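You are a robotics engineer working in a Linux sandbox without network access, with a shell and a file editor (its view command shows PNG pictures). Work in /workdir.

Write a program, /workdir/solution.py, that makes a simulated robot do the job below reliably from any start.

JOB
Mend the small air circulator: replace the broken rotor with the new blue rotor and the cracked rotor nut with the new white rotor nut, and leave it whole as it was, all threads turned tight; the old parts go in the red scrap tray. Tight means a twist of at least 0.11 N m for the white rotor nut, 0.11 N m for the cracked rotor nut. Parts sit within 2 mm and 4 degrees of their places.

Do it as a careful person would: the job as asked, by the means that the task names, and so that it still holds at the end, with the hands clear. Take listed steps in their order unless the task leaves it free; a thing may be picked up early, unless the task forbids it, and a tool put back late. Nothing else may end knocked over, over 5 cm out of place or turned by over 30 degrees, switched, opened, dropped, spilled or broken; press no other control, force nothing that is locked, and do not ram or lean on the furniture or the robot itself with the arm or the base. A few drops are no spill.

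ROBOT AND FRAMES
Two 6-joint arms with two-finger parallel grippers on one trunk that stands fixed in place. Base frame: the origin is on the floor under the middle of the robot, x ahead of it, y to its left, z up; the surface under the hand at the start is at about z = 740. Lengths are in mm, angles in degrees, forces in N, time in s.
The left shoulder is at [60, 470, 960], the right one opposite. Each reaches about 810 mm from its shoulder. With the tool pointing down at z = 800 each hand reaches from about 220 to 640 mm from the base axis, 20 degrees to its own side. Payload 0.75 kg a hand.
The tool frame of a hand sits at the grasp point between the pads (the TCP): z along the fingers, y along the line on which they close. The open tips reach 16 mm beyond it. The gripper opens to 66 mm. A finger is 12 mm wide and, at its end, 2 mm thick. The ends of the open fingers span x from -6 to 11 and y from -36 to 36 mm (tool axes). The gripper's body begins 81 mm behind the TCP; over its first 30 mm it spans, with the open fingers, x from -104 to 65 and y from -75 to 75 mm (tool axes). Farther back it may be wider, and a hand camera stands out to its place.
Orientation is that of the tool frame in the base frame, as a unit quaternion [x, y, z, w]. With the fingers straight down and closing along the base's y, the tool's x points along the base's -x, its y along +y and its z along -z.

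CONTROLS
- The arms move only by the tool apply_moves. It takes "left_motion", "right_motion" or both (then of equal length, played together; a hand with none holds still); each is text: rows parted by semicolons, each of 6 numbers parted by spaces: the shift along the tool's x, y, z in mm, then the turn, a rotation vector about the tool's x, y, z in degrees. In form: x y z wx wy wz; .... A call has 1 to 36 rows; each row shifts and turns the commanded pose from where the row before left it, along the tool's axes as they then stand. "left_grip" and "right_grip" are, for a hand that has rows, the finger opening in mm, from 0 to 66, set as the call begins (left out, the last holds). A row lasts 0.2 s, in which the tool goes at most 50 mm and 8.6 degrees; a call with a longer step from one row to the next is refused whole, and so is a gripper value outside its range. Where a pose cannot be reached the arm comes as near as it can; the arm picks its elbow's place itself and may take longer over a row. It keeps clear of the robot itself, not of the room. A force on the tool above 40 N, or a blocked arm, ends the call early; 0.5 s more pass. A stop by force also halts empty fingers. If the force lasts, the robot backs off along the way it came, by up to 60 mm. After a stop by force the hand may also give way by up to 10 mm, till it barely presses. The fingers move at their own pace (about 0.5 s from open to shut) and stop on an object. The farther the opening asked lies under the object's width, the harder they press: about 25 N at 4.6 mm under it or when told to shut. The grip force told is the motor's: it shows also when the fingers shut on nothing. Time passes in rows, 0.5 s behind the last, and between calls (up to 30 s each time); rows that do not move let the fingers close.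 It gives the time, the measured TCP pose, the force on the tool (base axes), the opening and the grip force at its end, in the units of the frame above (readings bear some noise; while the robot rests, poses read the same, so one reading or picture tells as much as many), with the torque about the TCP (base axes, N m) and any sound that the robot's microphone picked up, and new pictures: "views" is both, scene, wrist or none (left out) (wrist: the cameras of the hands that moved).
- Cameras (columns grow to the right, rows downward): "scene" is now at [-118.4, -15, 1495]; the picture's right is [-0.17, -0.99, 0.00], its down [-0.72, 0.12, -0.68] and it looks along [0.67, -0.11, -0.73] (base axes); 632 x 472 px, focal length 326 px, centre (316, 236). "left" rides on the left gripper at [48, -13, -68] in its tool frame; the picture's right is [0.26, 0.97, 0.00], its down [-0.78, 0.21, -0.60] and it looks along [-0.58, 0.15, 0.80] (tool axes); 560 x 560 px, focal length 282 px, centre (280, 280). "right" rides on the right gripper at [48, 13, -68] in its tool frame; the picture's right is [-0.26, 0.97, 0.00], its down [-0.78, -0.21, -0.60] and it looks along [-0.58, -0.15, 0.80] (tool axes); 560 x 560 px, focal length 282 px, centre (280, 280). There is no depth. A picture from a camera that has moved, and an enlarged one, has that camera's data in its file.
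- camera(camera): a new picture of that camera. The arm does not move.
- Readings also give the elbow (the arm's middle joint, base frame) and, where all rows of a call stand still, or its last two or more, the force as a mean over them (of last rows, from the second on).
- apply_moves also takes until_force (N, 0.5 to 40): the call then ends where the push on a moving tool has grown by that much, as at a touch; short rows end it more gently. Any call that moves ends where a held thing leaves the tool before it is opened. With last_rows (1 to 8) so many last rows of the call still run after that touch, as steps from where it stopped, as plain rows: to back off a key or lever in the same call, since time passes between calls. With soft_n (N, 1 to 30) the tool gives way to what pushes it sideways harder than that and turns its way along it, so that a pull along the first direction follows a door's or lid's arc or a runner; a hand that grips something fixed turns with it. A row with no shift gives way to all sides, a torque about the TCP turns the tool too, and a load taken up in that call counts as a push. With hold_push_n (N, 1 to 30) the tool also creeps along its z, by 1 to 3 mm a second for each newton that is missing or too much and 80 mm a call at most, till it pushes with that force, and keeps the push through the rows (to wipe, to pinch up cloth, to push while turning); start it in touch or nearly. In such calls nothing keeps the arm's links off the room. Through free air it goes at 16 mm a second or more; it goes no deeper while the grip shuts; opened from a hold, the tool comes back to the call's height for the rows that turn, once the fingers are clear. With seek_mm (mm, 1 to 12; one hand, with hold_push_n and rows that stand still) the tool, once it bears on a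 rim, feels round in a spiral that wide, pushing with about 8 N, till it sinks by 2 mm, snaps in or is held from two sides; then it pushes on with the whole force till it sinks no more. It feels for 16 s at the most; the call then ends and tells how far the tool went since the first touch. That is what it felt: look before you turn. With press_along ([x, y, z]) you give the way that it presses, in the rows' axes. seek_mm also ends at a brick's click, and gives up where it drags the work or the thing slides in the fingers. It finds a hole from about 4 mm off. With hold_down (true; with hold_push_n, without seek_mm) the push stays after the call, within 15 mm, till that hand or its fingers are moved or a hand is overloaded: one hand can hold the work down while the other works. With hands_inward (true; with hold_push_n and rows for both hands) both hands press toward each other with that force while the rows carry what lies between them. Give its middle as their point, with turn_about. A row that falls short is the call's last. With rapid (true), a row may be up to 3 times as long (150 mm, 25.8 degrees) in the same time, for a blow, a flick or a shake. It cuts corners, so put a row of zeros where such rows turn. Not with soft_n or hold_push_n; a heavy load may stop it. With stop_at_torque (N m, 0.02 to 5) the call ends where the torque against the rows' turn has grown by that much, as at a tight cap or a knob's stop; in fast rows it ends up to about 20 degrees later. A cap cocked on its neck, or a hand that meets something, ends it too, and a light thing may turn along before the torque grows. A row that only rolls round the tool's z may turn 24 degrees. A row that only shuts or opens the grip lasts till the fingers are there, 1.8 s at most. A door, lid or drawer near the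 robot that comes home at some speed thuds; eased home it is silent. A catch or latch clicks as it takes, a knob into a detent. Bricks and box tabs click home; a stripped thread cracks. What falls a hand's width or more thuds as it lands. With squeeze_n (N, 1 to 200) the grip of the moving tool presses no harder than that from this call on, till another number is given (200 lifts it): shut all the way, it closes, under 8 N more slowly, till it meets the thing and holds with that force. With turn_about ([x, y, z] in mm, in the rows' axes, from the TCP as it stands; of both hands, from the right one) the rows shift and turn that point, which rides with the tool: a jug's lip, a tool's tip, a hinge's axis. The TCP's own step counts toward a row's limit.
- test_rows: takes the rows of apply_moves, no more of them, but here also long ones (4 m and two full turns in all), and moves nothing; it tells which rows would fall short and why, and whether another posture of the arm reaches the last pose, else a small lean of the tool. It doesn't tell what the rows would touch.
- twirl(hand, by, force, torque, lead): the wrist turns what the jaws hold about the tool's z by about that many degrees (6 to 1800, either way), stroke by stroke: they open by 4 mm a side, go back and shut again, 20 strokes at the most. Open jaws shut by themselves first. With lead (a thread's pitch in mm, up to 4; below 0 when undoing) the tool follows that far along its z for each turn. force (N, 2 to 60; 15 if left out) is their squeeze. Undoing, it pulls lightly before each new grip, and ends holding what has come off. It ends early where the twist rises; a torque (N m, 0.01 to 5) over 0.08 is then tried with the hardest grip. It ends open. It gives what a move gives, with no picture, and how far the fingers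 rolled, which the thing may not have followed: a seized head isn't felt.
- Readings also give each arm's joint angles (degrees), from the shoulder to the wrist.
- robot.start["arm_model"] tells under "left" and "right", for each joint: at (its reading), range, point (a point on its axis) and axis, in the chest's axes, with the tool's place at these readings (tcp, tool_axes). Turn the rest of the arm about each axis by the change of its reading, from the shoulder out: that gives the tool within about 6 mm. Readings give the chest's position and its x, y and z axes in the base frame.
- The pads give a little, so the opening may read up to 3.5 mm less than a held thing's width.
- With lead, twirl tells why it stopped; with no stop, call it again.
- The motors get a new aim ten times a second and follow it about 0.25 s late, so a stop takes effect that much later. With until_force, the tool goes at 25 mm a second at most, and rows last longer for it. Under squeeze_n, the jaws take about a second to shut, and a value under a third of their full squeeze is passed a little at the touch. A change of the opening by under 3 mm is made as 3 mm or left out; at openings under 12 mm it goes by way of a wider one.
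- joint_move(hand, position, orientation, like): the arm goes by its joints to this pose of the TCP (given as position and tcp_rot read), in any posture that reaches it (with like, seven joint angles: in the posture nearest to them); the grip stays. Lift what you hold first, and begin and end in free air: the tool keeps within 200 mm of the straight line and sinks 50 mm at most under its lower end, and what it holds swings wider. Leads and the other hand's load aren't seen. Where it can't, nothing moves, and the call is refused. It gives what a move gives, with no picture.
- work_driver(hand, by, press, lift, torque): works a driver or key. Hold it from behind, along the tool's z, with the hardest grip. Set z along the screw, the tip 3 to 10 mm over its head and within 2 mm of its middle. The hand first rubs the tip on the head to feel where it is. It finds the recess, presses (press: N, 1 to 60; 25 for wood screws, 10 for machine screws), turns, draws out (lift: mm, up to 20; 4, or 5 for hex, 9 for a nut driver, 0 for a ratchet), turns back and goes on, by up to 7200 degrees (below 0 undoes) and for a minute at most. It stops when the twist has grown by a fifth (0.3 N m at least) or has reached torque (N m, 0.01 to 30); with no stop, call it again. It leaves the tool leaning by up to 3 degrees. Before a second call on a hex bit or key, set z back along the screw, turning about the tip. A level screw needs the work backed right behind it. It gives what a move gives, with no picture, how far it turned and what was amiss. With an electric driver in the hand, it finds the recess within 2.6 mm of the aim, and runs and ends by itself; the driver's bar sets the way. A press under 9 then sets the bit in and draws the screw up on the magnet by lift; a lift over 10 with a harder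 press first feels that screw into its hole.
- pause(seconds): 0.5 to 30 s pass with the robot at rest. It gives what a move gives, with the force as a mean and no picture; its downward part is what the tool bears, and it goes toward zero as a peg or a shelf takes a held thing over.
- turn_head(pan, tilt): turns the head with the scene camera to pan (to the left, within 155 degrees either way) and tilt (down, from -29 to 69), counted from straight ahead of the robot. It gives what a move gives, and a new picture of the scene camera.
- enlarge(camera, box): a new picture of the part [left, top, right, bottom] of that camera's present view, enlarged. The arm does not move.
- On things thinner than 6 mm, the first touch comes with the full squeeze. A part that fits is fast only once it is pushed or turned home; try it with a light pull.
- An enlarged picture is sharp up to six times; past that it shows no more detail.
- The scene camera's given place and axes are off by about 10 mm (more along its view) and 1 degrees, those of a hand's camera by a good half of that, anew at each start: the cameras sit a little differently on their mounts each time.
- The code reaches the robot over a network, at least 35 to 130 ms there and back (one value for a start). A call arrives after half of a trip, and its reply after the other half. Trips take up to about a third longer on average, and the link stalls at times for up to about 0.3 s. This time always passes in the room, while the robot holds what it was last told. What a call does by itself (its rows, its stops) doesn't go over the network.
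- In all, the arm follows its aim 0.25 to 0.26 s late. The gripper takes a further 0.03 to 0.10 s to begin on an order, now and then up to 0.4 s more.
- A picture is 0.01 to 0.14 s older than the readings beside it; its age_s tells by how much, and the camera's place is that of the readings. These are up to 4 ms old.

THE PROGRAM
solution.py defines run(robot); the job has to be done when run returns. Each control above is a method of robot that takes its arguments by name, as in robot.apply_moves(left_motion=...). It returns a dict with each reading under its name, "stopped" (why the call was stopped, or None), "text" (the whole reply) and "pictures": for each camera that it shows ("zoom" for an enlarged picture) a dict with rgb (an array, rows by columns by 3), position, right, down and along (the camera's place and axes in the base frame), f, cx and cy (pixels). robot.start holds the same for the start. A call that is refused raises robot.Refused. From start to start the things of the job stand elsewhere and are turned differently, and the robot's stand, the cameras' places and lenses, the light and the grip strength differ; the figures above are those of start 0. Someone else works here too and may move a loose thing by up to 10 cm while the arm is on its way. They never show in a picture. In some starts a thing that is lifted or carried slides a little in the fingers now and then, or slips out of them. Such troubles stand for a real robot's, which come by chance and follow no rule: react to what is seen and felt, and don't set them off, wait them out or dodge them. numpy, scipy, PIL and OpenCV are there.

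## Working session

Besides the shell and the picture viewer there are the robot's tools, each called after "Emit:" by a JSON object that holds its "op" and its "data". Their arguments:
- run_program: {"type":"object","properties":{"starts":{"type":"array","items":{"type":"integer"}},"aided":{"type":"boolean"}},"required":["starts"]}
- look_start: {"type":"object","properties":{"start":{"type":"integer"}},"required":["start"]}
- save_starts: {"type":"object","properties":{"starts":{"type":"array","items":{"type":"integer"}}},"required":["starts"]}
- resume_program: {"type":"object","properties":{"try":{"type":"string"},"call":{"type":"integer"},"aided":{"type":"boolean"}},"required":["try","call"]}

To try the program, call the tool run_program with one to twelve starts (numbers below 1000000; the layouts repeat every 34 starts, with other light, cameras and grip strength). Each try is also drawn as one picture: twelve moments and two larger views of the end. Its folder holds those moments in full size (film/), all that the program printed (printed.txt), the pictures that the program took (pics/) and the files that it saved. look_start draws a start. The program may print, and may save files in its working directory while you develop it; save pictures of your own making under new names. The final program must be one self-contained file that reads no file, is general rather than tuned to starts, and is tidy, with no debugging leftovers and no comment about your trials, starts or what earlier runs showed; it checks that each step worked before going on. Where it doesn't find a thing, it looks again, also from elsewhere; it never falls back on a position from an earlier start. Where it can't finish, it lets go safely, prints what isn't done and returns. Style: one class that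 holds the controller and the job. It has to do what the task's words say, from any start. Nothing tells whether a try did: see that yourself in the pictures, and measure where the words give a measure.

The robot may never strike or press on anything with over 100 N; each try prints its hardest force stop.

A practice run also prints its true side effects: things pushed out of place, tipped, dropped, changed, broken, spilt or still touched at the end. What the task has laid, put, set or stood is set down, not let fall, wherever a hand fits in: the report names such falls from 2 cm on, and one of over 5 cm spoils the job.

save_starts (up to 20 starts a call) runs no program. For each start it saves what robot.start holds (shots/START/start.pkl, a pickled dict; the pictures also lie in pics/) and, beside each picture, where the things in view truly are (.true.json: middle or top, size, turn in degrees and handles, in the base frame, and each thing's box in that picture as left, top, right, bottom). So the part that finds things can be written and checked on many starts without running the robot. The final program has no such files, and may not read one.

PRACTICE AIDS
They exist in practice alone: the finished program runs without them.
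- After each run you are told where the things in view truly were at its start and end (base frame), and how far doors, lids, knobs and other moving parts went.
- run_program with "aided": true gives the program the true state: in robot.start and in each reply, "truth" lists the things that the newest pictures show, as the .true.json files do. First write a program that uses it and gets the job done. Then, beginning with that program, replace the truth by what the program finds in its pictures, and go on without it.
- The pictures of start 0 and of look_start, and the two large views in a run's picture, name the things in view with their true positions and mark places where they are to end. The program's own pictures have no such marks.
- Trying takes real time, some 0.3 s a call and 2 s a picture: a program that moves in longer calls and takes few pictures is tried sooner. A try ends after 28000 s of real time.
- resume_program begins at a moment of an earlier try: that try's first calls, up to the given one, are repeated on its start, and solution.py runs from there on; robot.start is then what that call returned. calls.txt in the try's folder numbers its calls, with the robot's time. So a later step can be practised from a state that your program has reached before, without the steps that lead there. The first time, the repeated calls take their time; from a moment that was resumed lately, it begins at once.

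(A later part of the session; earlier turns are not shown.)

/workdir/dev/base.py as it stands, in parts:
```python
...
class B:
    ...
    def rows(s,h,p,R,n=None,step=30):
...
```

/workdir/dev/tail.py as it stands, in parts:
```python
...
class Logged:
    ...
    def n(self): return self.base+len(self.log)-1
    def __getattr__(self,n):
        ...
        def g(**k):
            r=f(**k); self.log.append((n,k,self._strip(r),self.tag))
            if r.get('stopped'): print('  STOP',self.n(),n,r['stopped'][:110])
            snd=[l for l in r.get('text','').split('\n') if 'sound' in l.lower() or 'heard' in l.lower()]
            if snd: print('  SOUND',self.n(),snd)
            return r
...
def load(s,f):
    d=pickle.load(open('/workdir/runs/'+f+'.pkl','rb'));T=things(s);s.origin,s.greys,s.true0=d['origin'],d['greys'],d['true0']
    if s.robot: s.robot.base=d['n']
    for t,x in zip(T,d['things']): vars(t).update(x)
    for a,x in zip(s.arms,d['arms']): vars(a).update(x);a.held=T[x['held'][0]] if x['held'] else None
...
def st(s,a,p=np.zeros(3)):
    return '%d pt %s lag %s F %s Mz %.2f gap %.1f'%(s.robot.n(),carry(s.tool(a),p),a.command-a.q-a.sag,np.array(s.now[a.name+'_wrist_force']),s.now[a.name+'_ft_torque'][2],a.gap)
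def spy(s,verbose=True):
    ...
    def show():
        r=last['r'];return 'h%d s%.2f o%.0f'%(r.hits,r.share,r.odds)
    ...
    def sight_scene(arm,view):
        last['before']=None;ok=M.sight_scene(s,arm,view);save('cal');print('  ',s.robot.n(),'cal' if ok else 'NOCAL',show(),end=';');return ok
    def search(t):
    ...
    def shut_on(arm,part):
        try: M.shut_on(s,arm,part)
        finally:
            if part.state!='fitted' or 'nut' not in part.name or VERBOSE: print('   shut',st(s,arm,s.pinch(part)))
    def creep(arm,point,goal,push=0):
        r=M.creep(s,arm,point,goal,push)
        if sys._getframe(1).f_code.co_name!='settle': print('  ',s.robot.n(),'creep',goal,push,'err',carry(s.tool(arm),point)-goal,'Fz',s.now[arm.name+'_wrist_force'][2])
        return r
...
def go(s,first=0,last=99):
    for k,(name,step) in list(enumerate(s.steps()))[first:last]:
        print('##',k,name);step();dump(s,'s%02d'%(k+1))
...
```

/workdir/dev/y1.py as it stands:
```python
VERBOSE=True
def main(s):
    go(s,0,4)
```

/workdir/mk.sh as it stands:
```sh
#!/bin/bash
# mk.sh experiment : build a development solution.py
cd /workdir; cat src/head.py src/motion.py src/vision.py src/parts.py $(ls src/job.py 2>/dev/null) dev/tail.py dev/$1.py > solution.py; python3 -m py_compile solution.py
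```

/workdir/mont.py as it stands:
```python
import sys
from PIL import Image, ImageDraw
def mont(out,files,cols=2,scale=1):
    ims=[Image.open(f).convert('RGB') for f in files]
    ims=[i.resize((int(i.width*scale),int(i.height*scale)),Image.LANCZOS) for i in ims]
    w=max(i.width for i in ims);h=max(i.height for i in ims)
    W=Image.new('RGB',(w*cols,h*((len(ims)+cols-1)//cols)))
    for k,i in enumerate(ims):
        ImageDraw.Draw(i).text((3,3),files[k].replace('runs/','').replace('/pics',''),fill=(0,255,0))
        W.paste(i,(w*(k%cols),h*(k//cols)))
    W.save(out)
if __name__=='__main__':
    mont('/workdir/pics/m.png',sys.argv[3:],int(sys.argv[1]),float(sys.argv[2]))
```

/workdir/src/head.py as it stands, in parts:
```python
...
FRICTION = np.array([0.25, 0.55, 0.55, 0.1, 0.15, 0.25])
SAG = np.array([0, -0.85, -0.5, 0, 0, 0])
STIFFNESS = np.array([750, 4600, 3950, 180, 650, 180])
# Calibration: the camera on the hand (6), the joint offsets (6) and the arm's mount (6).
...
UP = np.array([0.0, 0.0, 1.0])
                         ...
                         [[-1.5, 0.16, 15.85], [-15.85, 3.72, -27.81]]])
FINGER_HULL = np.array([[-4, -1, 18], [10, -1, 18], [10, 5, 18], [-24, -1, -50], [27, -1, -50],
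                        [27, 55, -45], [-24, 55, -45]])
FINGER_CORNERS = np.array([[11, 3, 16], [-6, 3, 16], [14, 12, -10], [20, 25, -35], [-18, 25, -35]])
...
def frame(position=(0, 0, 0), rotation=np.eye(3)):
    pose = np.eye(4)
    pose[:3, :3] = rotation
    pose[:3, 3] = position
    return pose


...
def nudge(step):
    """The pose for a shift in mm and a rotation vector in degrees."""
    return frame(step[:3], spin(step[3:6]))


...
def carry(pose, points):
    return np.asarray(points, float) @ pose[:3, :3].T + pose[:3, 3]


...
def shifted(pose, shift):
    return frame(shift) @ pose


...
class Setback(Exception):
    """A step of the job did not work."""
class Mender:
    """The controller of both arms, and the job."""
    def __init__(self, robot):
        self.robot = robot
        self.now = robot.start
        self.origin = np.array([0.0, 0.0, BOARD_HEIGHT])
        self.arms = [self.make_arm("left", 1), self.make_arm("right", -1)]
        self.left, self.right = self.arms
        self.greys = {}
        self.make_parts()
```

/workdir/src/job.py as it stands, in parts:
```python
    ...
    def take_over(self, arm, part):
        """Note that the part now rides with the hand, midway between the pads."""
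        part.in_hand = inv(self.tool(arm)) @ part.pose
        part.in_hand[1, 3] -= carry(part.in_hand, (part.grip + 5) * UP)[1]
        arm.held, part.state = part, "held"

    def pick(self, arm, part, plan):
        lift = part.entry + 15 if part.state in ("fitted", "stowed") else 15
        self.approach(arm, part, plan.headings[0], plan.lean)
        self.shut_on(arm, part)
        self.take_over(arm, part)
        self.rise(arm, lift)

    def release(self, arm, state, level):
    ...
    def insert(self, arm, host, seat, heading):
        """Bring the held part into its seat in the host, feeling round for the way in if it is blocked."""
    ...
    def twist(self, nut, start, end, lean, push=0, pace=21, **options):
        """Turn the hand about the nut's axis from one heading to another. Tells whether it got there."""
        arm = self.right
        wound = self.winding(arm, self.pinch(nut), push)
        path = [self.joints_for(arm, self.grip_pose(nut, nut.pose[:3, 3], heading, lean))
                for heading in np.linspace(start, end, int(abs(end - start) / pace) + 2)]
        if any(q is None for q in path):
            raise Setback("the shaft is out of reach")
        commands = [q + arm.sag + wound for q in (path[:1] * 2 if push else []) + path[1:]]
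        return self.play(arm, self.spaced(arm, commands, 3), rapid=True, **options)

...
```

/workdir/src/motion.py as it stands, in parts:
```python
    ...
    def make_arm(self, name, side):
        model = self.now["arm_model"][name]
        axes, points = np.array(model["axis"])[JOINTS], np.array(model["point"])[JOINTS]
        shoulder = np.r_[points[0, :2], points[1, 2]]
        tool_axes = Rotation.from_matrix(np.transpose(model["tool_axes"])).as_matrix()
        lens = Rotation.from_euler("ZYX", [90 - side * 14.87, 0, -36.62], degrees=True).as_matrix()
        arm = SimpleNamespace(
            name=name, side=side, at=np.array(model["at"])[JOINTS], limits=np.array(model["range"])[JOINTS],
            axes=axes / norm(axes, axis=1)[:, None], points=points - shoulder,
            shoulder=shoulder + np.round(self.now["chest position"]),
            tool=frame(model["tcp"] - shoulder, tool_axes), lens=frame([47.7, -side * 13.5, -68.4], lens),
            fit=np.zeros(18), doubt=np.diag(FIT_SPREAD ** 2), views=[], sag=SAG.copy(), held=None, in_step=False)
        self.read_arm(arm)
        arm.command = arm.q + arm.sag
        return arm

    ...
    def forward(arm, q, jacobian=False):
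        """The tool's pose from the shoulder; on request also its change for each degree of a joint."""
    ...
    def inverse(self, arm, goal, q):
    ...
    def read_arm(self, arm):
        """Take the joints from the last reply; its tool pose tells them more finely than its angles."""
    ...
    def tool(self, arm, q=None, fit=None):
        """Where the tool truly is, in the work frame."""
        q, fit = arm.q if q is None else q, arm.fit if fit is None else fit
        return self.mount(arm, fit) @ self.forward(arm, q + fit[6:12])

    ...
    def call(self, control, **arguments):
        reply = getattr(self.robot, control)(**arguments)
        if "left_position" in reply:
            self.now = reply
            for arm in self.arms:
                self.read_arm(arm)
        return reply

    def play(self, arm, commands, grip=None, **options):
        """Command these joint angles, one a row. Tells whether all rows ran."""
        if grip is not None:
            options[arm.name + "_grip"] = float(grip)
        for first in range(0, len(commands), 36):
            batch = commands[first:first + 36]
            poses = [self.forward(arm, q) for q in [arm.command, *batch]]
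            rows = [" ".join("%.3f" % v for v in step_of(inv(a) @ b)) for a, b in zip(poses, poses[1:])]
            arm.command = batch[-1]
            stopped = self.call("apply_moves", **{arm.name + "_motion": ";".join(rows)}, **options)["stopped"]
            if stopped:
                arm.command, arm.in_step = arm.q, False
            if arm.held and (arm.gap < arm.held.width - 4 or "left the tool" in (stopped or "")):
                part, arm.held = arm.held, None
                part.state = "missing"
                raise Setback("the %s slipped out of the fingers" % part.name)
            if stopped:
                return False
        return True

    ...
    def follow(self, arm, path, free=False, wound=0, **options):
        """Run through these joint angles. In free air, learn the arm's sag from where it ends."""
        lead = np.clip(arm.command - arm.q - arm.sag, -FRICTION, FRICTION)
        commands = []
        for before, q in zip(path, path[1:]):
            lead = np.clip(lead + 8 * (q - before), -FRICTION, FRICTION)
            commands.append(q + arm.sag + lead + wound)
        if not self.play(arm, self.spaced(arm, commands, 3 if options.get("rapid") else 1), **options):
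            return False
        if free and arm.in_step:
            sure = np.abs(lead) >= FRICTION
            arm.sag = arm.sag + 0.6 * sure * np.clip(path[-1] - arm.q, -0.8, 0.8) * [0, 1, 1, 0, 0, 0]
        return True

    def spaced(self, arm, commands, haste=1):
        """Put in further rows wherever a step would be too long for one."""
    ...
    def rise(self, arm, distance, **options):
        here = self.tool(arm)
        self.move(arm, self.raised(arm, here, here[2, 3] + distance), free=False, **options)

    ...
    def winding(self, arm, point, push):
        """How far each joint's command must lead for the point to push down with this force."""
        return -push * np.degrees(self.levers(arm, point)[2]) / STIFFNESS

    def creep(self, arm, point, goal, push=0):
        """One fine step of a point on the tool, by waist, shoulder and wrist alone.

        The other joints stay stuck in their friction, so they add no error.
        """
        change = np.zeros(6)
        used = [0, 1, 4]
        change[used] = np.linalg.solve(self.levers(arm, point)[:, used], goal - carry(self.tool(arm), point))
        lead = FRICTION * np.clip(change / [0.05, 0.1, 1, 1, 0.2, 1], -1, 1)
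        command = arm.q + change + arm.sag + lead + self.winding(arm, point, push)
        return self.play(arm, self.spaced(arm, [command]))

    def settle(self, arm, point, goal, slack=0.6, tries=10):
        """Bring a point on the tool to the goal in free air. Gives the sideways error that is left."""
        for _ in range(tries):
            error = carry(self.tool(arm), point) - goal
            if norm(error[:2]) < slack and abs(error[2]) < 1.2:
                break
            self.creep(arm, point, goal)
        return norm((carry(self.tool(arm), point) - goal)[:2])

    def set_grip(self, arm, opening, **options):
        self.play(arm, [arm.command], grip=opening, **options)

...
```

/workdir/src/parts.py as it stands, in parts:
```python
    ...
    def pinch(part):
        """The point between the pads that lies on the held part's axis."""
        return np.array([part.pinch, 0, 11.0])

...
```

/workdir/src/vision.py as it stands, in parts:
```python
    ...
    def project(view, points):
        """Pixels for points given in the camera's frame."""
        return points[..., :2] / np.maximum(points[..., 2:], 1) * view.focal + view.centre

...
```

Emit:
{"op": "resume_program", "data": {"try": "runs/029_start0", "call": 45, "aided": true}}

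```text
start 0: the program ran to its end; ended at 165 s after 62 calls; force stops 0; side effects: none; picture: runs/035_start0/film.png
truly, at the start (base frame, mm): blue rotor middle [520.0, -61.0, 763.0], turned -90.0 degrees; front guard middle [470.0, -235.0, 864.0], turned -90.0 degrees; white rotor nut middle [326.0, -233.0, 758.0], turned 18.0 degrees; guard pin middle [470.0, -143.0, 854.0], turned -90.0 degrees; guard pin middle [470.0, -327.0, 854.0], turned -90.0 degrees; broken rotor middle [463.0, -238.0, 835.0], turned -90.0 degrees; cracked rotor nut middle [470.0, -235.0, 858.0], turned -90.0 degrees; red scrap tray top [450.0, 119.0, 753.0], turned -90.0 degrees; small fan body middle [470.0, -235.0, 804.0], turned -90.0 degrees; red scrap tray middle [450.0, 119.0, 760.0], turned -90.0 degrees; fan parts board middle [450.0, -170.0, 750.0], turned -90.0 degrees
truly, at the end (base frame, mm): blue rotor middle [520.0, -61.0, 763.0], turned -90.0 degrees; front guard middle [469.0, -242.0, 864.0], turned -88.0 degrees; white rotor nut middle [326.0, -233.0, 758.0], turned 18.0 degrees; guard pin middle [466.0, -150.0, 854.0], turned -89.0 degrees; guard pin middle [471.0, -334.0, 855.0], turned -91.0 degrees; broken rotor middle [462.0, -246.0, 835.0], turned -88.0 degrees; cracked rotor nut middle [469.0, -242.0, 858.0], turned -89.0 degrees; red scrap tray top [450.0, 119.0, 753.0], turned -90.0 degrees; small fan body middle [469.0, -242.0, 804.0], turned -89.0 degrees; fan parts board middle [450.0, -170.0, 750.0], turned -90.0 degrees; small air circulator leaflet middle [754.0, -249.0, 873.0], turned -91.0 degrees; red scrap tray middle [450.0, 119.0, 760.0], turned -90.0 degrees
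```

```bash
cd /workdir && sed 's/lag \[[^]]*\]//; s/Mz.*gap//' runs/035_start0/out.txt | grep -v ' loc '
```

```text
MODE x
   45 approach right guard pin hd 0 lean 0
51 pt [  0.7 -92.2 112.8]  F [0.8 1.1 4.9]  15.6 None
     (0, 0, -10) 52 [  0.7 -92.2 112.8] [1.1, 1.2, 6.5] 15.6 [0 0 0] t0 y0
     (6, 0, -10) 53 [  5.1 -95.1 112.7] [-5.3, 0.4, 7.4] 15.6 [ 4 -3  0] t0 y4
     (-6, 0, -10) 54 [ -2.1 -98.3 112.7] [8.4, -4.7, 7.5] 15.6 [-2 -6  0] t0 y0
     (0, 0, 0) 55 [ -1.8 -98.2 112.5] [-3.1, -2.8, 2.6] 15.6 [-2 -6  0] t0 y0
     (0, 0, 3) 56 [ -1.5 -98.3 112.5] [-4.0, -3.8, 0.3] 15.6 [-2 -6  0] t0 y0
     (0, 0, 5) 57 [  0.2 -98.4 112.6] [0.4, -2.4, -2.8] 15.6 [ 0 -6  0] t0 y1
     (0, 0, 7) 58 [  0.9 -97.9 113.5] [-1.5, -2.3, -4.3] 15.6 [ 0 -6  1] t0 y1
     (0, 0, 0) 59 [  2.5 -97.6 113.6] [0.9, -1.8, -3.1] 15.6 [ 2 -6  1] t0 y2
MODE down
   61 approach right guard pin hd 0 lean 0
67 pt [  2.  -98.2 114.6]  F [1.1 0.1 4.5]  15.6 None
     (0, 0, -10) 68 [  2.  -98.3 114.5] [3.5, 1.3, 9.5] 15.6 [ 2 -6  0] t0 y2
     (0, 0, -18) 69 [  2.  -98.4 114.5] [3.3, 1.4, 15.9] 15.6 [ 2 -6  0] t0 y2
     (0, 0, 0) 70 [  1.9 -98.2 114.6] [1.5, -0.4, 1.6] 15.6 [ 2 -6  0] t0 y2
     (0, 0, 3) 71 [  1.8 -98.1 114.7] [0.5, 0.0, -2.8] 15.6 [ 2 -6  0] t0 y2
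     (0, 0, 5) 72 [  1.7 -98.1 114.7] [1.4, -1.0, -4.1] 15.6 [ 2 -6  0] t0 y2
     (0, 0, 7) 73 [  1.1 -98.3 114.8] [-2.5, 0.7, -6.5] 15.6 [ 1 -6  0] t0 y2
     (0, 0, 0) 74 [  1.3 -98.3 114.8] [-0.6, -0.1, -1.6] 15.6 [ 1 -6  0] t0 y2
MODE off
   76 approach right guard pin hd 0 lean 0
85 pt [  2.6 -98.5 114.7]  F [-1.1 -2.4  0. ]  15.6 None
     (0, 0, 0) 86 [  2.5 -98.6 114.7] [1.9, 0.8, 0.6] 15.6 [ 2 -7  0] t0 y2
     (0, 0, 3) 87 [  1.  -98.7 114.7] [0.8, 0.6, -0.4] 15.6 [ 1 -7  0] t0 y2
     (0, 0, 5) 88 [  1.  -98.7 114.7] [-1.0, 0.3, -1.6] 15.6 [ 1 -7  0] t0 y2
     (0, 0, 7) 89 [  0.5 -98.8 114.7] [-1.6, -1.3, -3.2] 15.6 [ 1 -7  0] t0 y1
     (0, 0, 0) 90 [  0.9 -98.8 114.7] [3.4, 0.3, -0.3] 15.6 [ 1 -7  0] t0 y1
MODE tips
   92 approach right guard pin hd 0 lean 0
     (0, 0, -8) 99 [  0.2 -99.7 109.7] [-1.3, 0.3, 6.0] 18.5 [ 1 -7  0] t0 y2
  SOUND 100 ['heard: pop']
100 pt [  0.1 -98.7 109.8]  F [-1.9 -0.4  8.3]  14.8 pop
     (0, 0, 0) 101 [ -0.1 -98.8 110.2] [0.6, 0.6, -2.6] 14.8 [ 1 -7  2] t0 y1
     (0, 0, 3) 102 [ -0.3 -98.7 111.4] [0.5, 1.2, -2.5] 14.8 [ 1 -7  3] t0 y1
     (0, 0, 5) 103 [  0.3 -98.5 112.7] [-1.0, -0.9, -2.4] 14.8 [ 1 -7  4] t0 y1
     (0, 0, 7) 104 [  0.2 -98.6 113.5] [1.1, 0.0, -3.1] 14.8 [ 1 -7  5] t0 y1
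     (0, 0, 0) 105 [  0.4 -98.5 112.7] [2.8, 0.8, 0.4] 14.8 [ 1 -7  4] t0 y1
real time 101 cpu 1
```

```bash
cd /workdir && python3 - <<'E'
import re
p='src/motion.py';t=open(p).read()
t=t.replace('''        if "left_position" in reply:
''','''        self.sounds += str(reply.get("heard", ""))
        if "left_position" in reply:
''')
open(p,'w').write(t)
p='src/head.py';t=open(p).read()
t=t.replace("        self.greys = {}\n","        self.greys, self.sounds = {}, \"\"\n")
open(p,'w').write(t)
p='src/job.py';t=open(p).read()
t=t.replace('''        self.shut_on(arm, part)
        self.take_over(arm, part)
        self.rise(arm, lift)
''','''        if part in self.pins and part.state == "fitted":
            self.unlatch(arm, part)
        else:
            self.shut_on(arm, part)
        self.take_over(arm, part)
        self.rise(arm, lift)

    def unlatch(self, arm, pin):
        """Free a pin from its catch without tipping the light fan.

        Fingers that shut with their tips pressed on the lug squeeze the head upward; a gentle pull helps.
        """
        point, self.sounds = self.pinch(pin), ""
        place = carry(self.tool(arm), point)
        for push in (8, 12, 16, 6):
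            self.set_grip(arm, pin.width + 3.5)
            self.creep(arm, point, place - 6 * UP, push)
            low = carry(self.tool(arm), point)
            self.shut_on(arm, pin)
            for pull in range(0, 16, 3):
                if "pop" in self.sounds or carry(self.tool(arm), point)[2] > low[2] + 6:
                    break
                self.creep(arm, point, low + UP, -pull)
            if "pop" in self.sounds:
                pin.pose = shifted(pin.pose, (carry(self.tool(arm), point)[2] - low[2] + 1) * UP)
                return
            self.creep(arm, point, low)
        self.set_grip(arm, pin.width + 3.5)
        raise Setback("the guard pin doesn't come loose")
''')
open(p,'w').write(t)
p='dev/tail.py';t=open(p).read()
t=t.replace("print('  SOUND',self.n(),snd)","print('  SOUND',self.n(),r.get('heard'))")
open(p,'w').write(t)
E
sed -i 's/^VERBOSE=True/VERBOSE=False/' dev/y1.py; ./mk.sh y1
```

```text
(no output)
```

Emit:
{"op": "run_program", "data": {"starts": [4,68,7,30], "aided": true}}

```text
start 4: the program ran to its end; ended at 124 s after 59 calls; force stops 0; side effects: sf pin1 is still touched; picture: runs/036_start4/film.png
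truly, at the start (base frame, mm): blue rotor middle [570.0, -61.0, 763.0], turned -90.0 degrees; front guard middle [520.0, -235.0, 864.0], turned -90.0 degrees; white rotor nut middle [428.0, -437.0, 758.0], turned -89.0 degrees; guard pin middle [520.0, -327.0, 854.0], turned -90.0 degrees; broken rotor middle [513.0, -238.0, 835.0], turned -90.0 degrees; cracked rotor nut middle [520.0, -235.0, 858.0], turned -90.0 degrees; red scrap tray top [500.0, 119.0, 753.0], turned -90.0 degrees; red scrap tray middle [500.0, 119.0, 760.0], turned -90.0 degrees; small fan body middle [520.0, -235.0, 804.0], turned -90.0 degrees; fan parts board middle [500.0, -170.0, 750.0], turned -90.0 degrees
truly, at the end (base frame, mm): blue rotor middle [570.0, -61.0, 763.0], turned -90.0 degrees; front guard middle [520.0, -236.0, 864.0], turned -90.0 degrees; white rotor nut middle [428.0, -437.0, 758.0], turned -89.0 degrees; guard pin middle [520.0, -143.0, 854.0], turned -90.0 degrees; guard pin middle [393.0, -479.0, 788.0], turned -92.0 degrees; broken rotor middle [513.0, -239.0, 835.0], turned -90.0 degrees; red scrap tray top [500.0, 119.0, 753.0], turned -90.0 degrees; small fan body middle [520.0, -235.0, 804.0], turned -90.0 degrees; fan parts board middle [500.0, -170.0, 750.0], turned -90.0 degrees

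start 68: the program ran to its end; ended at 126 s after 59 calls; force stops 0; side effects: sf pin1 is still touched; picture: runs/036_start68/film.png
truly, at the start (base frame, mm): blue rotor middle [520.0, -61.0, 763.0], turned -90.0 degrees; front guard middle [470.0, -235.0, 864.0], turned -90.0 degrees; white rotor nut middle [326.0, -233.0, 758.0], turned 18.0 degrees; guard pin middle [470.0, -327.0, 854.0], turned -90.0 degrees; broken rotor middle [463.0, -238.0, 835.0], turned -90.0 degrees; cracked rotor nut middle [470.0, -235.0, 858.0], turned -90.0 degrees; red scrap tray top [450.0, 119.0, 753.0], turned -90.0 degrees; small fan body middle [470.0, -235.0, 804.0], turned -90.0 degrees; red scrap tray middle [450.0, 119.0, 760.0], turned -90.0 degrees; fan parts board middle [450.0, -170.0, 750.0], turned -90.0 degrees
truly, at the end (base frame, mm): blue rotor middle [520.0, -61.0, 763.0], turned -90.0 degrees; front guard middle [470.0, -236.0, 864.0], turned -90.0 degrees; white rotor nut middle [326.0, -233.0, 758.0], turned 18.0 degrees; guard pin middle [470.0, -143.0, 854.0], turned -90.0 degrees; guard pin middle [342.0, -482.0, 788.0], turned -92.0 degrees; broken rotor middle [463.0, -238.0, 835.0], turned -90.0 degrees; red scrap tray top [450.0, 119.0, 753.0], turned -90.0 degrees; small fan body middle [470.0, -235.0, 804.0], turned -90.0 degrees; fan parts board middle [450.0, -170.0, 750.0], turned -90.0 degrees

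start 7: the program ran to its end; ended at 120 s after 59 calls; force stops 0; side effects: sf pin1 is still touched; picture: runs/036_start7/film.png
truly, at the start (base frame, mm): blue rotor middle [520.0, 139.0, 763.0], turned -90.0 degrees; front guard middle [470.0, -35.0, 864.0], turned -90.0 degrees; white rotor nut middle [310.0, -227.0, 758.0], turned 81.0 degrees; guard pin middle [470.0, 57.0, 854.0], turned -90.0 degrees; guard pin middle [470.0, -127.0, 854.0], turned -90.0 degrees; broken rotor middle [463.0, -38.0, 835.0], turned -90.0 degrees; cracked rotor nut middle [470.0, -35.0, 858.0], turned -90.0 degrees; red scrap tray top [450.0, 319.0, 753.0], turned -90.0 degrees; small fan body middle [470.0, -35.0, 804.0], turned -90.0 degrees; fan parts board middle [450.0, 30.0, 750.0], turned -90.0 degrees; red scrap tray middle [450.0, 319.0, 760.0], turned -90.0 degrees
truly, at the end (base frame, mm): blue rotor middle [520.0, 139.0, 763.0], turned -90.0 degrees; front guard middle [470.0, -36.0, 864.0], turned -90.0 degrees; white rotor nut middle [310.0, -227.0, 758.0], turned 81.0 degrees; guard pin middle [470.0, 57.0, 854.0], turned -90.0 degrees; guard pin middle [340.0, -279.0, 789.0], turned -55.0 degrees; broken rotor middle [463.0, -39.0, 835.0], turned -90.0 degrees; red scrap tray top [450.0, 319.0, 753.0], turned -90.0 degrees; small fan body middle [470.0, -35.0, 804.0], turned -90.0 degrees; red scrap tray middle [450.0, 319.0, 760.0], turned -90.0 degrees; fan parts board middle [450.0, 30.0, 750.0], turned -90.0 degrees

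start 30: the program ran to its end; ended at 124 s after 61 calls; force stops 0; side effects: sf pin1 is still touched; picture: runs/036_start30/film.png
truly, at the start (base frame, mm): blue rotor middle [568.0, -2.0, 763.0], turned -4.0 degrees; front guard middle [570.0, -185.0, 864.0], turned -90.0 degrees; white rotor nut middle [586.0, -320.0, 758.0], turned 122.0 degrees; guard pin middle [570.0, -277.0, 854.0], turned -90.0 degrees; broken rotor middle [563.0, -188.0, 835.0], turned -90.0 degrees; cracked rotor nut middle [570.0, -185.0, 858.0], turned -90.0 degrees; red scrap tray top [550.0, 169.0, 753.0], turned -90.0 degrees; small fan body middle [570.0, -185.0, 804.0], turned -90.0 degrees; fan parts board middle [550.0, -120.0, 750.0], turned -90.0 degrees; red scrap tray middle [550.0, 169.0, 760.0], turned -90.0 degrees
truly, at the end (base frame, mm): blue rotor middle [568.0, -2.0, 763.0], turned -3.0 degrees; front guard middle [570.0, -185.0, 864.0], turned -90.0 degrees; white rotor nut middle [586.0, -320.0, 758.0], turned 122.0 degrees; guard pin middle [570.0, -93.0, 854.0], turned -90.0 degrees; guard pin middle [440.0, -430.0, 790.0], turned -84.0 degrees; broken rotor middle [563.0, -189.0, 835.0], turned -90.0 degrees; red scrap tray top [550.0, 169.0, 753.0], turned -90.0 degrees; small fan body middle [570.0, -185.0, 804.0], turned -90.0 degrees; fan parts board middle [550.0, -120.0, 750.0], turned -90.0 degrees; red scrap tray middle [550.0, 169.0, 760.0], turned -90.0 degrees
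```

```bash
cd /workdir && for d in runs/036_*; do echo "=== $d"; sed 's/lag \[[^]]*\]//; s/Mz.*gap//' $d/out.txt | grep -v -e '^  File' -e '^    [~a-z]' | cut -c1-330; done
```

```text
=== runs/036_start30
## 0 finding the fan and the parts
   8 cal h184 s0.89 o4;   10 cal h176 s0.80 o1;   13 cal h308 s0.91 o3;   15 cal h109 s0.91 o8;   18 cal h79 s0.91 o1;   20 cal h61 s0.61 o1;   23 cal h83 s1.00 o2;   27 cal h128 s0.98 o2;   31 cal h93 s1.00 o2;   35 cal h192 s0.80 o1;   37 cal h320 s0.86 o1;   39 cal h75 s0.72 o1;   41 NOCAL h84 s0.48 o3;   search white rotor n
   search blue rotor [  4. 174.   0.] y-12.0 t0.0 T [-2, 183, 0] y86 t0
   search scrap tray [-12. 334.   0.] y-90.0 t0.0 T [-20, 354, 0] y0 t0
== dump s01 call 45 t 97.9
## 1 drawing the first guard pin
   45 approach right guard pin hd 0 lean 0
   48 loc fan h39 s1.00 o1 [-0.1  0.2 -0.2] y0.1 t0.0 T [0, 0, 0] y0 t0
   49 loc guard pin h40 s1.00 o0 [  0.2 -91.8  93. ] y0.1 t0.0 T [0, -92, 93] y0 t0
   55 creep [ -0.2 -92.9 103.2] 8 err [1.  0.6 5.9] Fz 18.8
  SOUND 56 pop
   shut 56 pt [  1.2 -91.5 109. ]  F [-12.1  -3.8  19.3]  14.4
   61 NOHOLD guard pin h12 s0.80 o0 d [0. 0. 0.] [0. 0. 0.] [-130.7 -244.9   27.9] y5.5 t0.3 T [-130, -245, 28] y6 t2
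Traceback (most recent call last):
<run_path>.Setback: the guard pin isn't seen in the fingers
real time 110 cpu 7
=== runs/036_start4
## 0 finding the fan and the parts
   8 cal h187 s0.95 o1;   10 cal h183 s0.81 o0;   13 cal h315 s0.94 o0;   15 cal h94 s0.96 o1;   18 cal h86 s0.99 o1;   20 cal h65 s0.68 o1;   23 cal h90 s0.99 o0;   27 cal h129 s0.99 o7;   31 cal h86 s1.00 o2;   35 cal h178 s0.82 o1;   37 cal h307 s0.87 o0;   39 cal h63 s0.67 o1;   41 NOCAL h65 s0.40 o2;   search white rotor nu
   search blue rotor [ 58. 174.   0.] y-24.0 t0.0 T [50, 174, 0] y0 t0
   search scrap tray [-12. 342.   0.] y-90.0 t0.0 T 
== dump s01 call 45 t 100.9
## 1 drawing the first guard pin
   45 approach right guard pin hd 0 lean 0
   48 loc fan h35 s1.00 o0 [-0.4  0.4 -0.1] y0.1 t0.0 T [0, 0, 0] y0 t0
   49 loc guard pin h38 s1.00 o0 [ -0.3 -91.6  92.9] y0.1 t0.0 T [0, -92, 93] y0 t0
   53 creep [  0.2 -92.5 107.5] 8 err [-0.4  0.1  1.7] Fz 10.6
  SOUND 54 pop
   shut 54 pt [ -0.1 -92.  109. ]  F [-4.4 -1.  10.7]  14.7
   59 NOHOLD guard pin h7 s0.78 o0 d [-0.  0. -0.] [0. 0. 0.] [-127.5 -244.1   27. ] y-2.0 t0.3 T [-127, -244, 26] y-2 t0
Traceback (most recent call last):
<run_path>.Setback: the guard pin isn't seen in the fingers
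real time 93 cpu 7
=== runs/036_start68
## 0 finding the fan and the parts
   8 cal h184 s0.94 o1;   10 cal h187 s0.81 o1;   13 cal h327 s0.93 o1;   15 cal h90 s0.93 o1;   18 cal h84 s1.00 o1;   20 cal h61 s0.60 o1;   23 cal h84 s1.00 o1;   27 cal h128 s0.98 o0;   31 cal h87 s1.00 o1;   35 cal h158 s0.85 o1;   37 cal h323 s0.89 o2;   39 cal h70 s0.74 o1;   41 NOCAL h63 s0.40 o2;   search white rotor nu
   search blue rotor [ 54. 178.   0.] y-24.0 t0.0 T [50, 174, 0] y0 t0
   search scrap tray [-20. 350.   0.] y-90.0 t0.0 T 
== dump s01 call 45 t 103.0
## 1 drawing the first guard pin
   45 approach right guard pin hd 0 lean 0
   48 loc fan h36 s1.00 o1 [-0.1 -0.2 -0.2] y-0.0 t0.0 T [0, 0, 0] y0 t0
   49 loc guard pin h38 s1.00 o0 [ -0.3 -92.1  93.1] y-0.0 t0.0 T [0, -92, 93] y0 t0
   53 creep [ -0.4 -92.5 108.3] 8 err [ 0.2 -0.5  0.9] Fz 12.0
  SOUND 54 pop
   shut 54 pt [  0.2 -91.9 109. ]  F [-4.8 -1.2 13.4]  14.1
   59 NOHOLD guard pin h14 s1.00 o0 d [-0. -0. -0.] [0. 0. 0.] [-129.1 -246.6   28. ] y-2.6 t0.1 T [-128, -247, 26] y-2 t1
Traceback (most recent call last):
<run_path>.Setback: the guard pin isn't seen in the fingers
real time 96 cpu 7
=== runs/036_start7
## 0 finding the fan and the parts
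   8 cal h192 s0.91 o1;   10 cal h173 s0.85 o1;   13 cal h185 s0.83 o1;   15 cal h96 s0.95 o1;   18 cal h76 s0.99 o1;   20 cal h62 s0.58 o0;   23 cal h77 s1.00 o1;   27 cal h128 s1.00 o2;   31 cal h117 s1.00 o0;   35 cal h206 s0.88 o1;   37 cal h329 s0.91 o0;   39 cal h99 s0.81 o1;   41 NOCAL h44 s0.35 o2;   search white rotor n
   search blue rotor [ 50. 176.   0.] y-24.0 t0.0 T [50, 174, 0] y0 t0
   search scrap tray [-20. 350.   0.] y-90.0 t0.0 T [-20, 354, 0] y0 t0
== dump s01 call 45 t 95.8
## 1 drawing the first guard pin
   45 approach right guard pin hd 0 lean 0
   48 loc fan h37 s1.00 o1 [-0.2 -0.2 -0.3] y0.1 t0.0 T [0, 0, 0] y0 t0
   49 loc guard pin h38 s1.00 o0 [ -0.2 -92.2  92.8] y0.1 t0.0 T [0, -92, 93] y0 t0
   52 creep [ -0.5 -92.7 107.7] 8 err [-0.6  0.   0.5] Fz 11.6
   shut 53 pt [ -1.3 -91.8 108.4]  F [-0.7 -1.6  8.2]  14.9
  SOUND 54 pop
   54 creep [ -1.1 -92.7 109.2] 0 err [-0.5  0.8  0.4] Fz -1.4
   59 NOHOLD guard pin h6 s0.46 o0 d [-0.  0. -0.] [0. 0. 0.] [-129.8 -244.1   28.2] y34.7 t0.0 T [-130, -244, 27] y35 t2
Traceback (most recent call last):
<run_path>.Setback: the guard pin isn't seen in the fingers
real time 98 cpu 7
```

```bash
cd /workdir && python3 mont.py 2 0.9 runs/036_start*/o_0*held*.jpg; python3 - <<'E'
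import pickle,numpy as np
np.set_printoptions(precision=1,suppress=True,linewidth=200)
L=pickle.load(open('runs/036_start30/log.pkl','rb'))
for i,e in enumerate(L[46:58]):
    r=e[2]
    if 'right_position' in r: print(46+i,e[1].get('right_motion','').count(';')+1,r['right_position'],r['right_wrist_force'],r['right_joint angles'])
E
```

```text
46 18 [573.0, -282.2, 925.2] [-8.2, -2.7, -1.2] [18.7, 45.2, 0.0, 45.8, 4.0, 91.5, 23.3]
47 3 [573.4, -280.6, 914.8] [2.5, 0.4, 1.8] [18.7, 45.0, 0.0, 48.1, 4.3, 88.9, 23.3]
50 5 [569.6, -282.7, 871.2] [-2.4, -1.1, 3.1] [18.7, 46.4, 0.0, 53.9, 4.0, 82.8, 23.3]
51 1 [572.1, -281.8, 870.7] [8.5, 2.8, 0.7] [18.7, 46.2, 0.0, 54.4, 4.1, 81.6, 23.3]
52 1 [571.7, -282.0, 870.8] [7.4, 2.9, 0.4] [18.7, 46.2, 0.0, 54.4, 4.1, 81.7, 23.3]
53 1 [571.6, -282.0, 870.8] [3.5, 1.1, -2.1] [18.7, 46.2, 0.0, 54.3, 4.1, 81.8, 23.3]
54 1 [570.6, -282.1, 872.0] [-2.5, -0.3, -1.0] [18.7, 46.2, 0.0, 54.1, 4.1, 82.4, 23.3]
55 1 [572.6, -281.4, 870.7] [-12.0, -5.0, 18.8] [18.7, 46.7, 0.0, 53.4, 4.0, 82.3, 23.3]
56 1 [573.0, -280.6, 870.6] [-12.1, -3.8, 19.3] [18.8, 46.8, 0.0, 53.2, 4.1, 82.4, 23.3]
57 4 [572.8, -280.7, 888.4] [0.7, -0.4, -3.5] [18.8, 47.0, 0.0, 49.5, 4.1, 86.9, 23.3]
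```

View /workdir/pics/m.png

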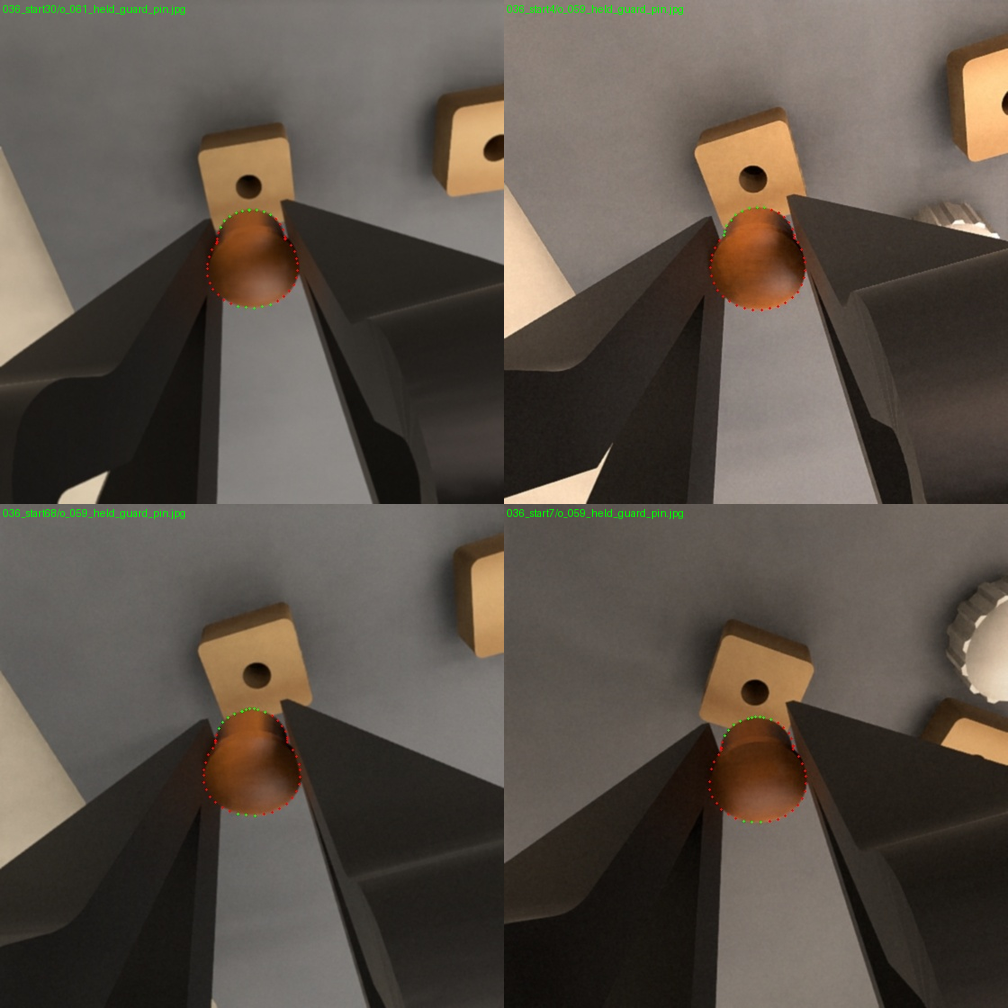

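```bash
cd /workdir && cat > dev/off.py <<'E'
"""offline helpers"""
import sys,pickle,glob,subprocess,numpy as np,cv2
sys.path.insert(0,'/workdir')
src=''.join(open('/workdir/src/%s.py'%n).read() for n in('head','motion','vision','parts','job'))+open('/workdir/dev/tail.py').read()
exec(src)
def mk(run):
    L=pickle.load(open('/workdir/runs/%s/log.pkl'%run,'rb'))
    st=L[0][2]
    if 'arm_model' not in st: st=dict(st,arm_model=pickle.load(open('/workdir/shots/0/start.pkl','rb'))['arm_model'])
    s=Mender(SimpleNamespace(start=st));s.robot=None
    return s,L
def lview(f):
    d=pickle.load(open(f,'rb'));v=SimpleNamespace(**d['view']);v.image=cv2.imdecode(d['png'],1)[...,::-1].astype(np.float32)/d['grey'];v.hidden=cv2.imdecode(d['hid'],0);return d,v
E
cat > dev/lag.py <<'E'
exec(open('/workdir/dev/off.py').read())
for run in sys.argv[1:]:
    s,L=mk(run);rows=[]
    cmd={a.name:None for a in s.arms}
    for n,k,r,_ in L[1:]:
        if 'left_position' not in r: continue
        q0={a.name:a.q for a in s.arms};s.now=r
        for a in s.arms:
            s.read_arm(a)
            if n=='joint_move' and k['hand']==a.name: cmd[a.name]=frame(np.array(k['position'])-a.shoulder,Rotation.from_quat(k['orientation']).as_matrix())
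            if n=='apply_moves' and a.name+'_motion' in k and cmd[a.name] is not None:
                P=[cmd[a.name]]
                for row in k[a.name+'_motion'].split(';'): P.append(P[-1]@nudge(np.array(row.split(),float)))
                cmd[a.name]=P[-1]
                c=s.inverse(a,P[-1],a.q);c0=s.inverse(a,P[max(0,len(P)-4)],a.q)
                if len(P)>4 and a.name=='right': rows.append(np.r_[a.q,c-a.q,c-c0,s.forward(a,a.q)[:3,3]])
    R=np.array(rows);print(run,len(R))
    for j in (0,1,2,4):
        ok=abs(R[:,12+j])>.25;X=np.c_[np.ones(ok.sum()),np.sign(R[ok,12+j]),(np.hypot(R[ok,18],R[ok,19])-450)/100];y=R[ok,6+j]
        b=np.linalg.lstsq(X,y,rcond=None)[0];print('  j',j,ok.sum(),'sag %.2f fr %.2f slope %.2f'%tuple(b),'rms %.2f'%np.std(y-X@b),end=';')
    print()
E
python3 dev/lag.py 036_start30 036_start4 036_start68 036_start7 029_start0
python3 - <<'E'
exec(open('/workdir/dev/off.py').read())
s,L=mk('036_start4');load(s,'036_start4/s01');a=s.right
ims=[]
for f,gap in (('runs/036_start4/o_059.pkl',14.7),('runs/036_start4/o_048.pkl',29.5)):
    d,v=lview(f);im=cv2.imdecode(d['png'],1);im=(255*(im/255.)**.6).astype(np.uint8)
    lens=s.lens(a,a.fit)
    for H,col in ((FINGER_HULL,(0,0,255)),(np.array([[-3,-.3,17.5],[9.5,-.3,17.5],[10,4,17.5],[-24,4,-50],[27,6,-50],[27,55,-45],[-24,55,-45]]),(0,255,0))):
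        for side in (1,-1):
            c=carry(inv(lens),(H+[0,gap/2,0])*[1,side,1]);c[:,2]=np.maximum(c[:,2],5)
            cv2.polylines(im,[cv2.convexHull(s.project(v,c).astype(np.int32))],True,col,1)
    ims.append(im)
cv2.imwrite('pics/m.png',np.hstack(ims))
E
```

```text
036_start30 24
  j 0 11 sag -0.10 fr 0.43 slope 0.00 rms 0.14;  j 1 20 sag -0.97 fr 0.69 slope -0.30 rms 0.27;  j 2 21 sag -0.65 fr 0.42 slope -0.06 rms 0.27;  j 4 21 sag 0.13 fr 0.09 slope -0.02 rms 0.24;
036_start4 24
  j 0 9 sag -0.04 fr 0.28 slope 0.04 rms 0.07;  j 1 20 sag -0.88 fr 0.60 slope -0.28 rms 0.19;  j 2 20 sag -0.66 fr 0.50 slope -0.08 rms 0.17;  j 4 21 sag -0.02 fr 0.13 slope 0.04 rms 0.20;
036_start68 24
  j 0 9 sag 0.06 fr 0.19 slope 0.05 rms 0.15;  j 1 20 sag -0.93 fr 0.50 slope -0.25 rms 0.20;  j 2 20 sag -0.68 fr 0.50 slope -0.06 rms 0.18;  j 4 20 sag 0.06 fr 0.11 slope 0.03 rms 0.20;
036_start7 24
  j 0 10 sag -0.01 fr 0.23 slope -0.00 rms 0.07;  j 1 19 sag -0.98 fr 0.58 slope -0.26 rms 0.24;  j 2 21 sag -0.46 fr 0.45 slope 0.01 rms 0.30;  j 4 20 sag -0.10 fr 0.14 slope 0.00 rms 0.22;
029_start0 23
  j 0 9 sag -0.16 fr 0.46 slope 0.47 rms 1.10;  j 1 19 sag -1.36 fr 0.78 slope -0.34 rms 0.83;  j 2 20 sag -0.62 fr 0.74 slope -0.15 rms 0.71;  j 4 20 sag 0.01 fr 0.19 slope 0.05 rms 0.16;
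```

View /workdir/pics/m.png

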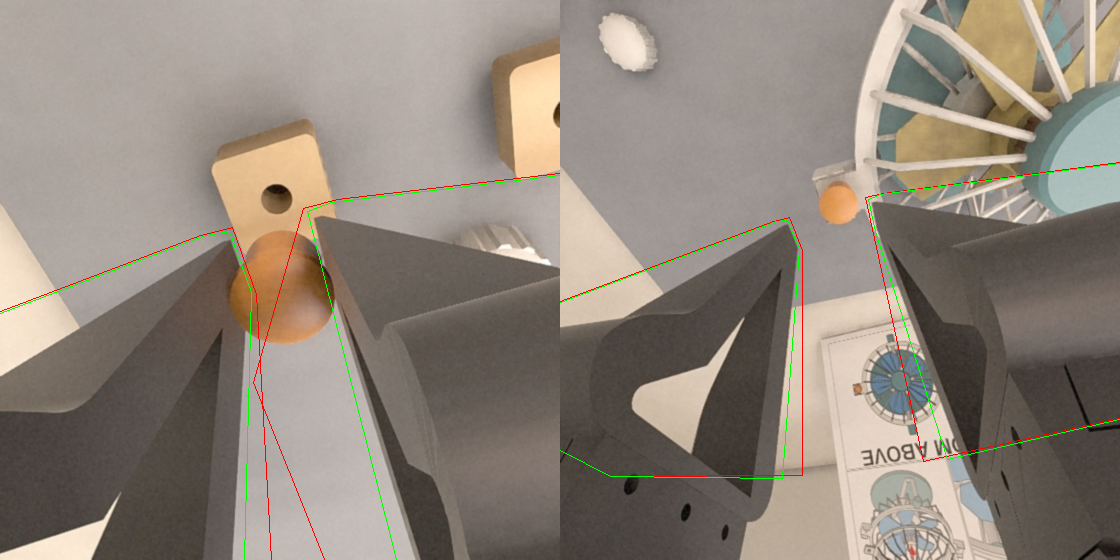

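```bash
cd /workdir && cat > dev/sub.py <<'E'
def sub(p,*pairs):
    p='/workdir/src/%s.py'%p if '/' not in p else p
    t=open(p).read()
    for a,b in zip(pairs[::2],pairs[1::2]):
        assert t.count(a)==1,(p,t.count(a),a)
        t=t.replace(a,b)
    open(p,'w').write(t)
E
python3 - <<'E'
exec(open('/workdir/dev/sub.py').read())
sub('head','''FINGER_HULL = np.array([[-4, -1, 18], [10, -1, 18], [10, 5, 18], [-24, -1, -50], [27, -1, -50],
''','''FINGER_HULL = np.array([[-3, -0.3, 17.5], [9.5, -0.3, 17.5], [10, 4, 17.5], [-24, 4, -50], [27, 6, -50],
''','''SAG = np.array([0, -0.85, -0.5, 0, 0, 0])
''','''SAG = np.array([0, -0.92, -0.6, 0, 0, 0])
SAG_PER_REACH = np.array([0, -0.0027, -0.0005, 0, 0, 0])
''')
sub('motion','arm.command = arm.q + arm.sag\n','arm.command = self.aim_for(arm, arm.q)\n',
'''    def play(self, arm''','''    def aim_for(self, arm, q):
        """The command under which the soft joints would rest at these angles, friction aside."""
        return q + arm.sag + SAG_PER_REACH * (norm(self.forward(arm, q)[:2, 3]) - 450)

    def play(self, arm''',
'np.clip(arm.command - arm.q - arm.sag, -FRICTION','np.clip(arm.command - self.aim_for(arm, arm.q), -FRICTION',
'commands.append(q + arm.sag + lead + wound)','commands.append(self.aim_for(arm, q) + lead + wound)',
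'''        command = arm.q + change + arm.sag + lead + self.winding(arm, point, push)
        return self.play(arm, self.spaced(arm, [command]))
''','''        wanted = arm.q + change
        self.play(arm, self.spaced(arm, [self.aim_for(arm, wanted) + lead + self.winding(arm, point, push)]))
        return (wanted - arm.q) * (np.abs(lead) >= FRICTION)
''',
'''        The other joints stay stuck in their friction, so they add no error.
''','''        The other joints stay stuck in their friction, so they add no error. Gives what each joint fell short by.
''',
'''            self.creep(arm, point, goal)
''','''            arm.sag = arm.sag + 0.6 * np.clip(self.creep(arm, point, goal), -0.5, 0.5) * [0, 1, 0, 0, 0, 0]
''')
sub('job','commands = [q + arm.sag + wound for q in','commands = [self.aim_for(arm, q) + wound for q in')
sub('/workdir/dev/tail.py','a.command-a.q-a.sag,','a.command-s.aim_for(a,a.q),',
"print('  ',s.robot.n(),'cal' if ok else 'NOCAL',show(),end=';')","print('%s%d/%.2f'%('' if ok else 'NO',last['r'].hits,last['r'].share),end=' ')")
E
cat > dev/y1.py <<'E'
import glob
def resume(s):
    """find the dump that matches this moment"""
    if s.now['t']<1: return 0
    for f in sorted(glob.glob('/workdir/runs/*/s[01]*.pkl'))[::-1]:
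        d=pickle.load(open(f,'rb'))
        if abs(d['arms'][1]['q']-s.right.q).max()<.12 and abs(d['arms'][0]['q']-s.left.q).max()<.12:
            load(s,f[14:-4]);print('resumed',f[14:]);return int(f[-6:-4])
    raise Exception('no dump')
def main(s):
    go(s,resume(s),LAST)
LAST=4
E
./mk.sh y1
cat > show.sh <<'E'
#!/bin/bash
for d in /workdir/runs/$1_*; do echo "=== ${d##*/}"; sed 's/lag \[[^]]*\]//; s/  */ /g; s/\[ /[/g' $d/out.txt | grep -v -e '^ File' -e '^ [~^]' -e '^Traceback' -e '^ self\.' -e '^ main(s' -e '^ go(s' -e '^ print(' ${2:+-e "$2"} | cut -c1-${3:-200}; done
E
chmod +x show.sh
```

```text
(no output)
```

Emit:
{"op": "resume_program", "data": {"try": "runs/036_start7", "call": 45, "aided": true}}

```text
start 7: the program ran to its end; ended at 215 s after 101 calls; force stops 0; side effects: none; picture: runs/037_start7/film.png
truly, at the start (base frame, mm): blue rotor middle [520.0, 139.0, 763.0], turned -90.0 degrees; front guard middle [470.0, -35.0, 864.0], turned -90.0 degrees; white rotor nut middle [310.0, -227.0, 758.0], turned 81.0 degrees; guard pin middle [470.0, 57.0, 854.0], turned -90.0 degrees; guard pin middle [470.0, -127.0, 854.0], turned -90.0 degrees; broken rotor middle [463.0, -38.0, 835.0], turned -90.0 degrees; cracked rotor nut middle [470.0, -35.0, 858.0], turned -90.0 degrees; red scrap tray top [450.0, 319.0, 753.0], turned -90.0 degrees; small fan body middle [470.0, -35.0, 804.0], turned -90.0 degrees; fan parts board middle [450.0, 30.0, 750.0], turned -90.0 degrees; red scrap tray middle [450.0, 319.0, 760.0], turned -90.0 degrees
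truly, at the end (base frame, mm): blue rotor middle [520.0, 139.0, 763.0], turned -90.0 degrees; front guard middle [451.0, -457.0, 761.0], turned -92.0 degrees; white rotor nut middle [310.0, -227.0, 758.0], turned 81.0 degrees; guard pin middle [340.0, -220.0, 762.0], turned -98.0 degrees; broken rotor middle [464.0, -37.0, 835.0], turned -93.0 degrees; cracked rotor nut middle [471.0, -35.0, 858.0], turned -92.0 degrees; red scrap tray top [450.0, 319.0, 753.0], turned -90.0 degrees; red scrap tray middle [450.0, 319.0, 760.0], turned -90.0 degrees; small fan body middle [471.0, -35.0, 804.0], turned -92.0 degrees
```

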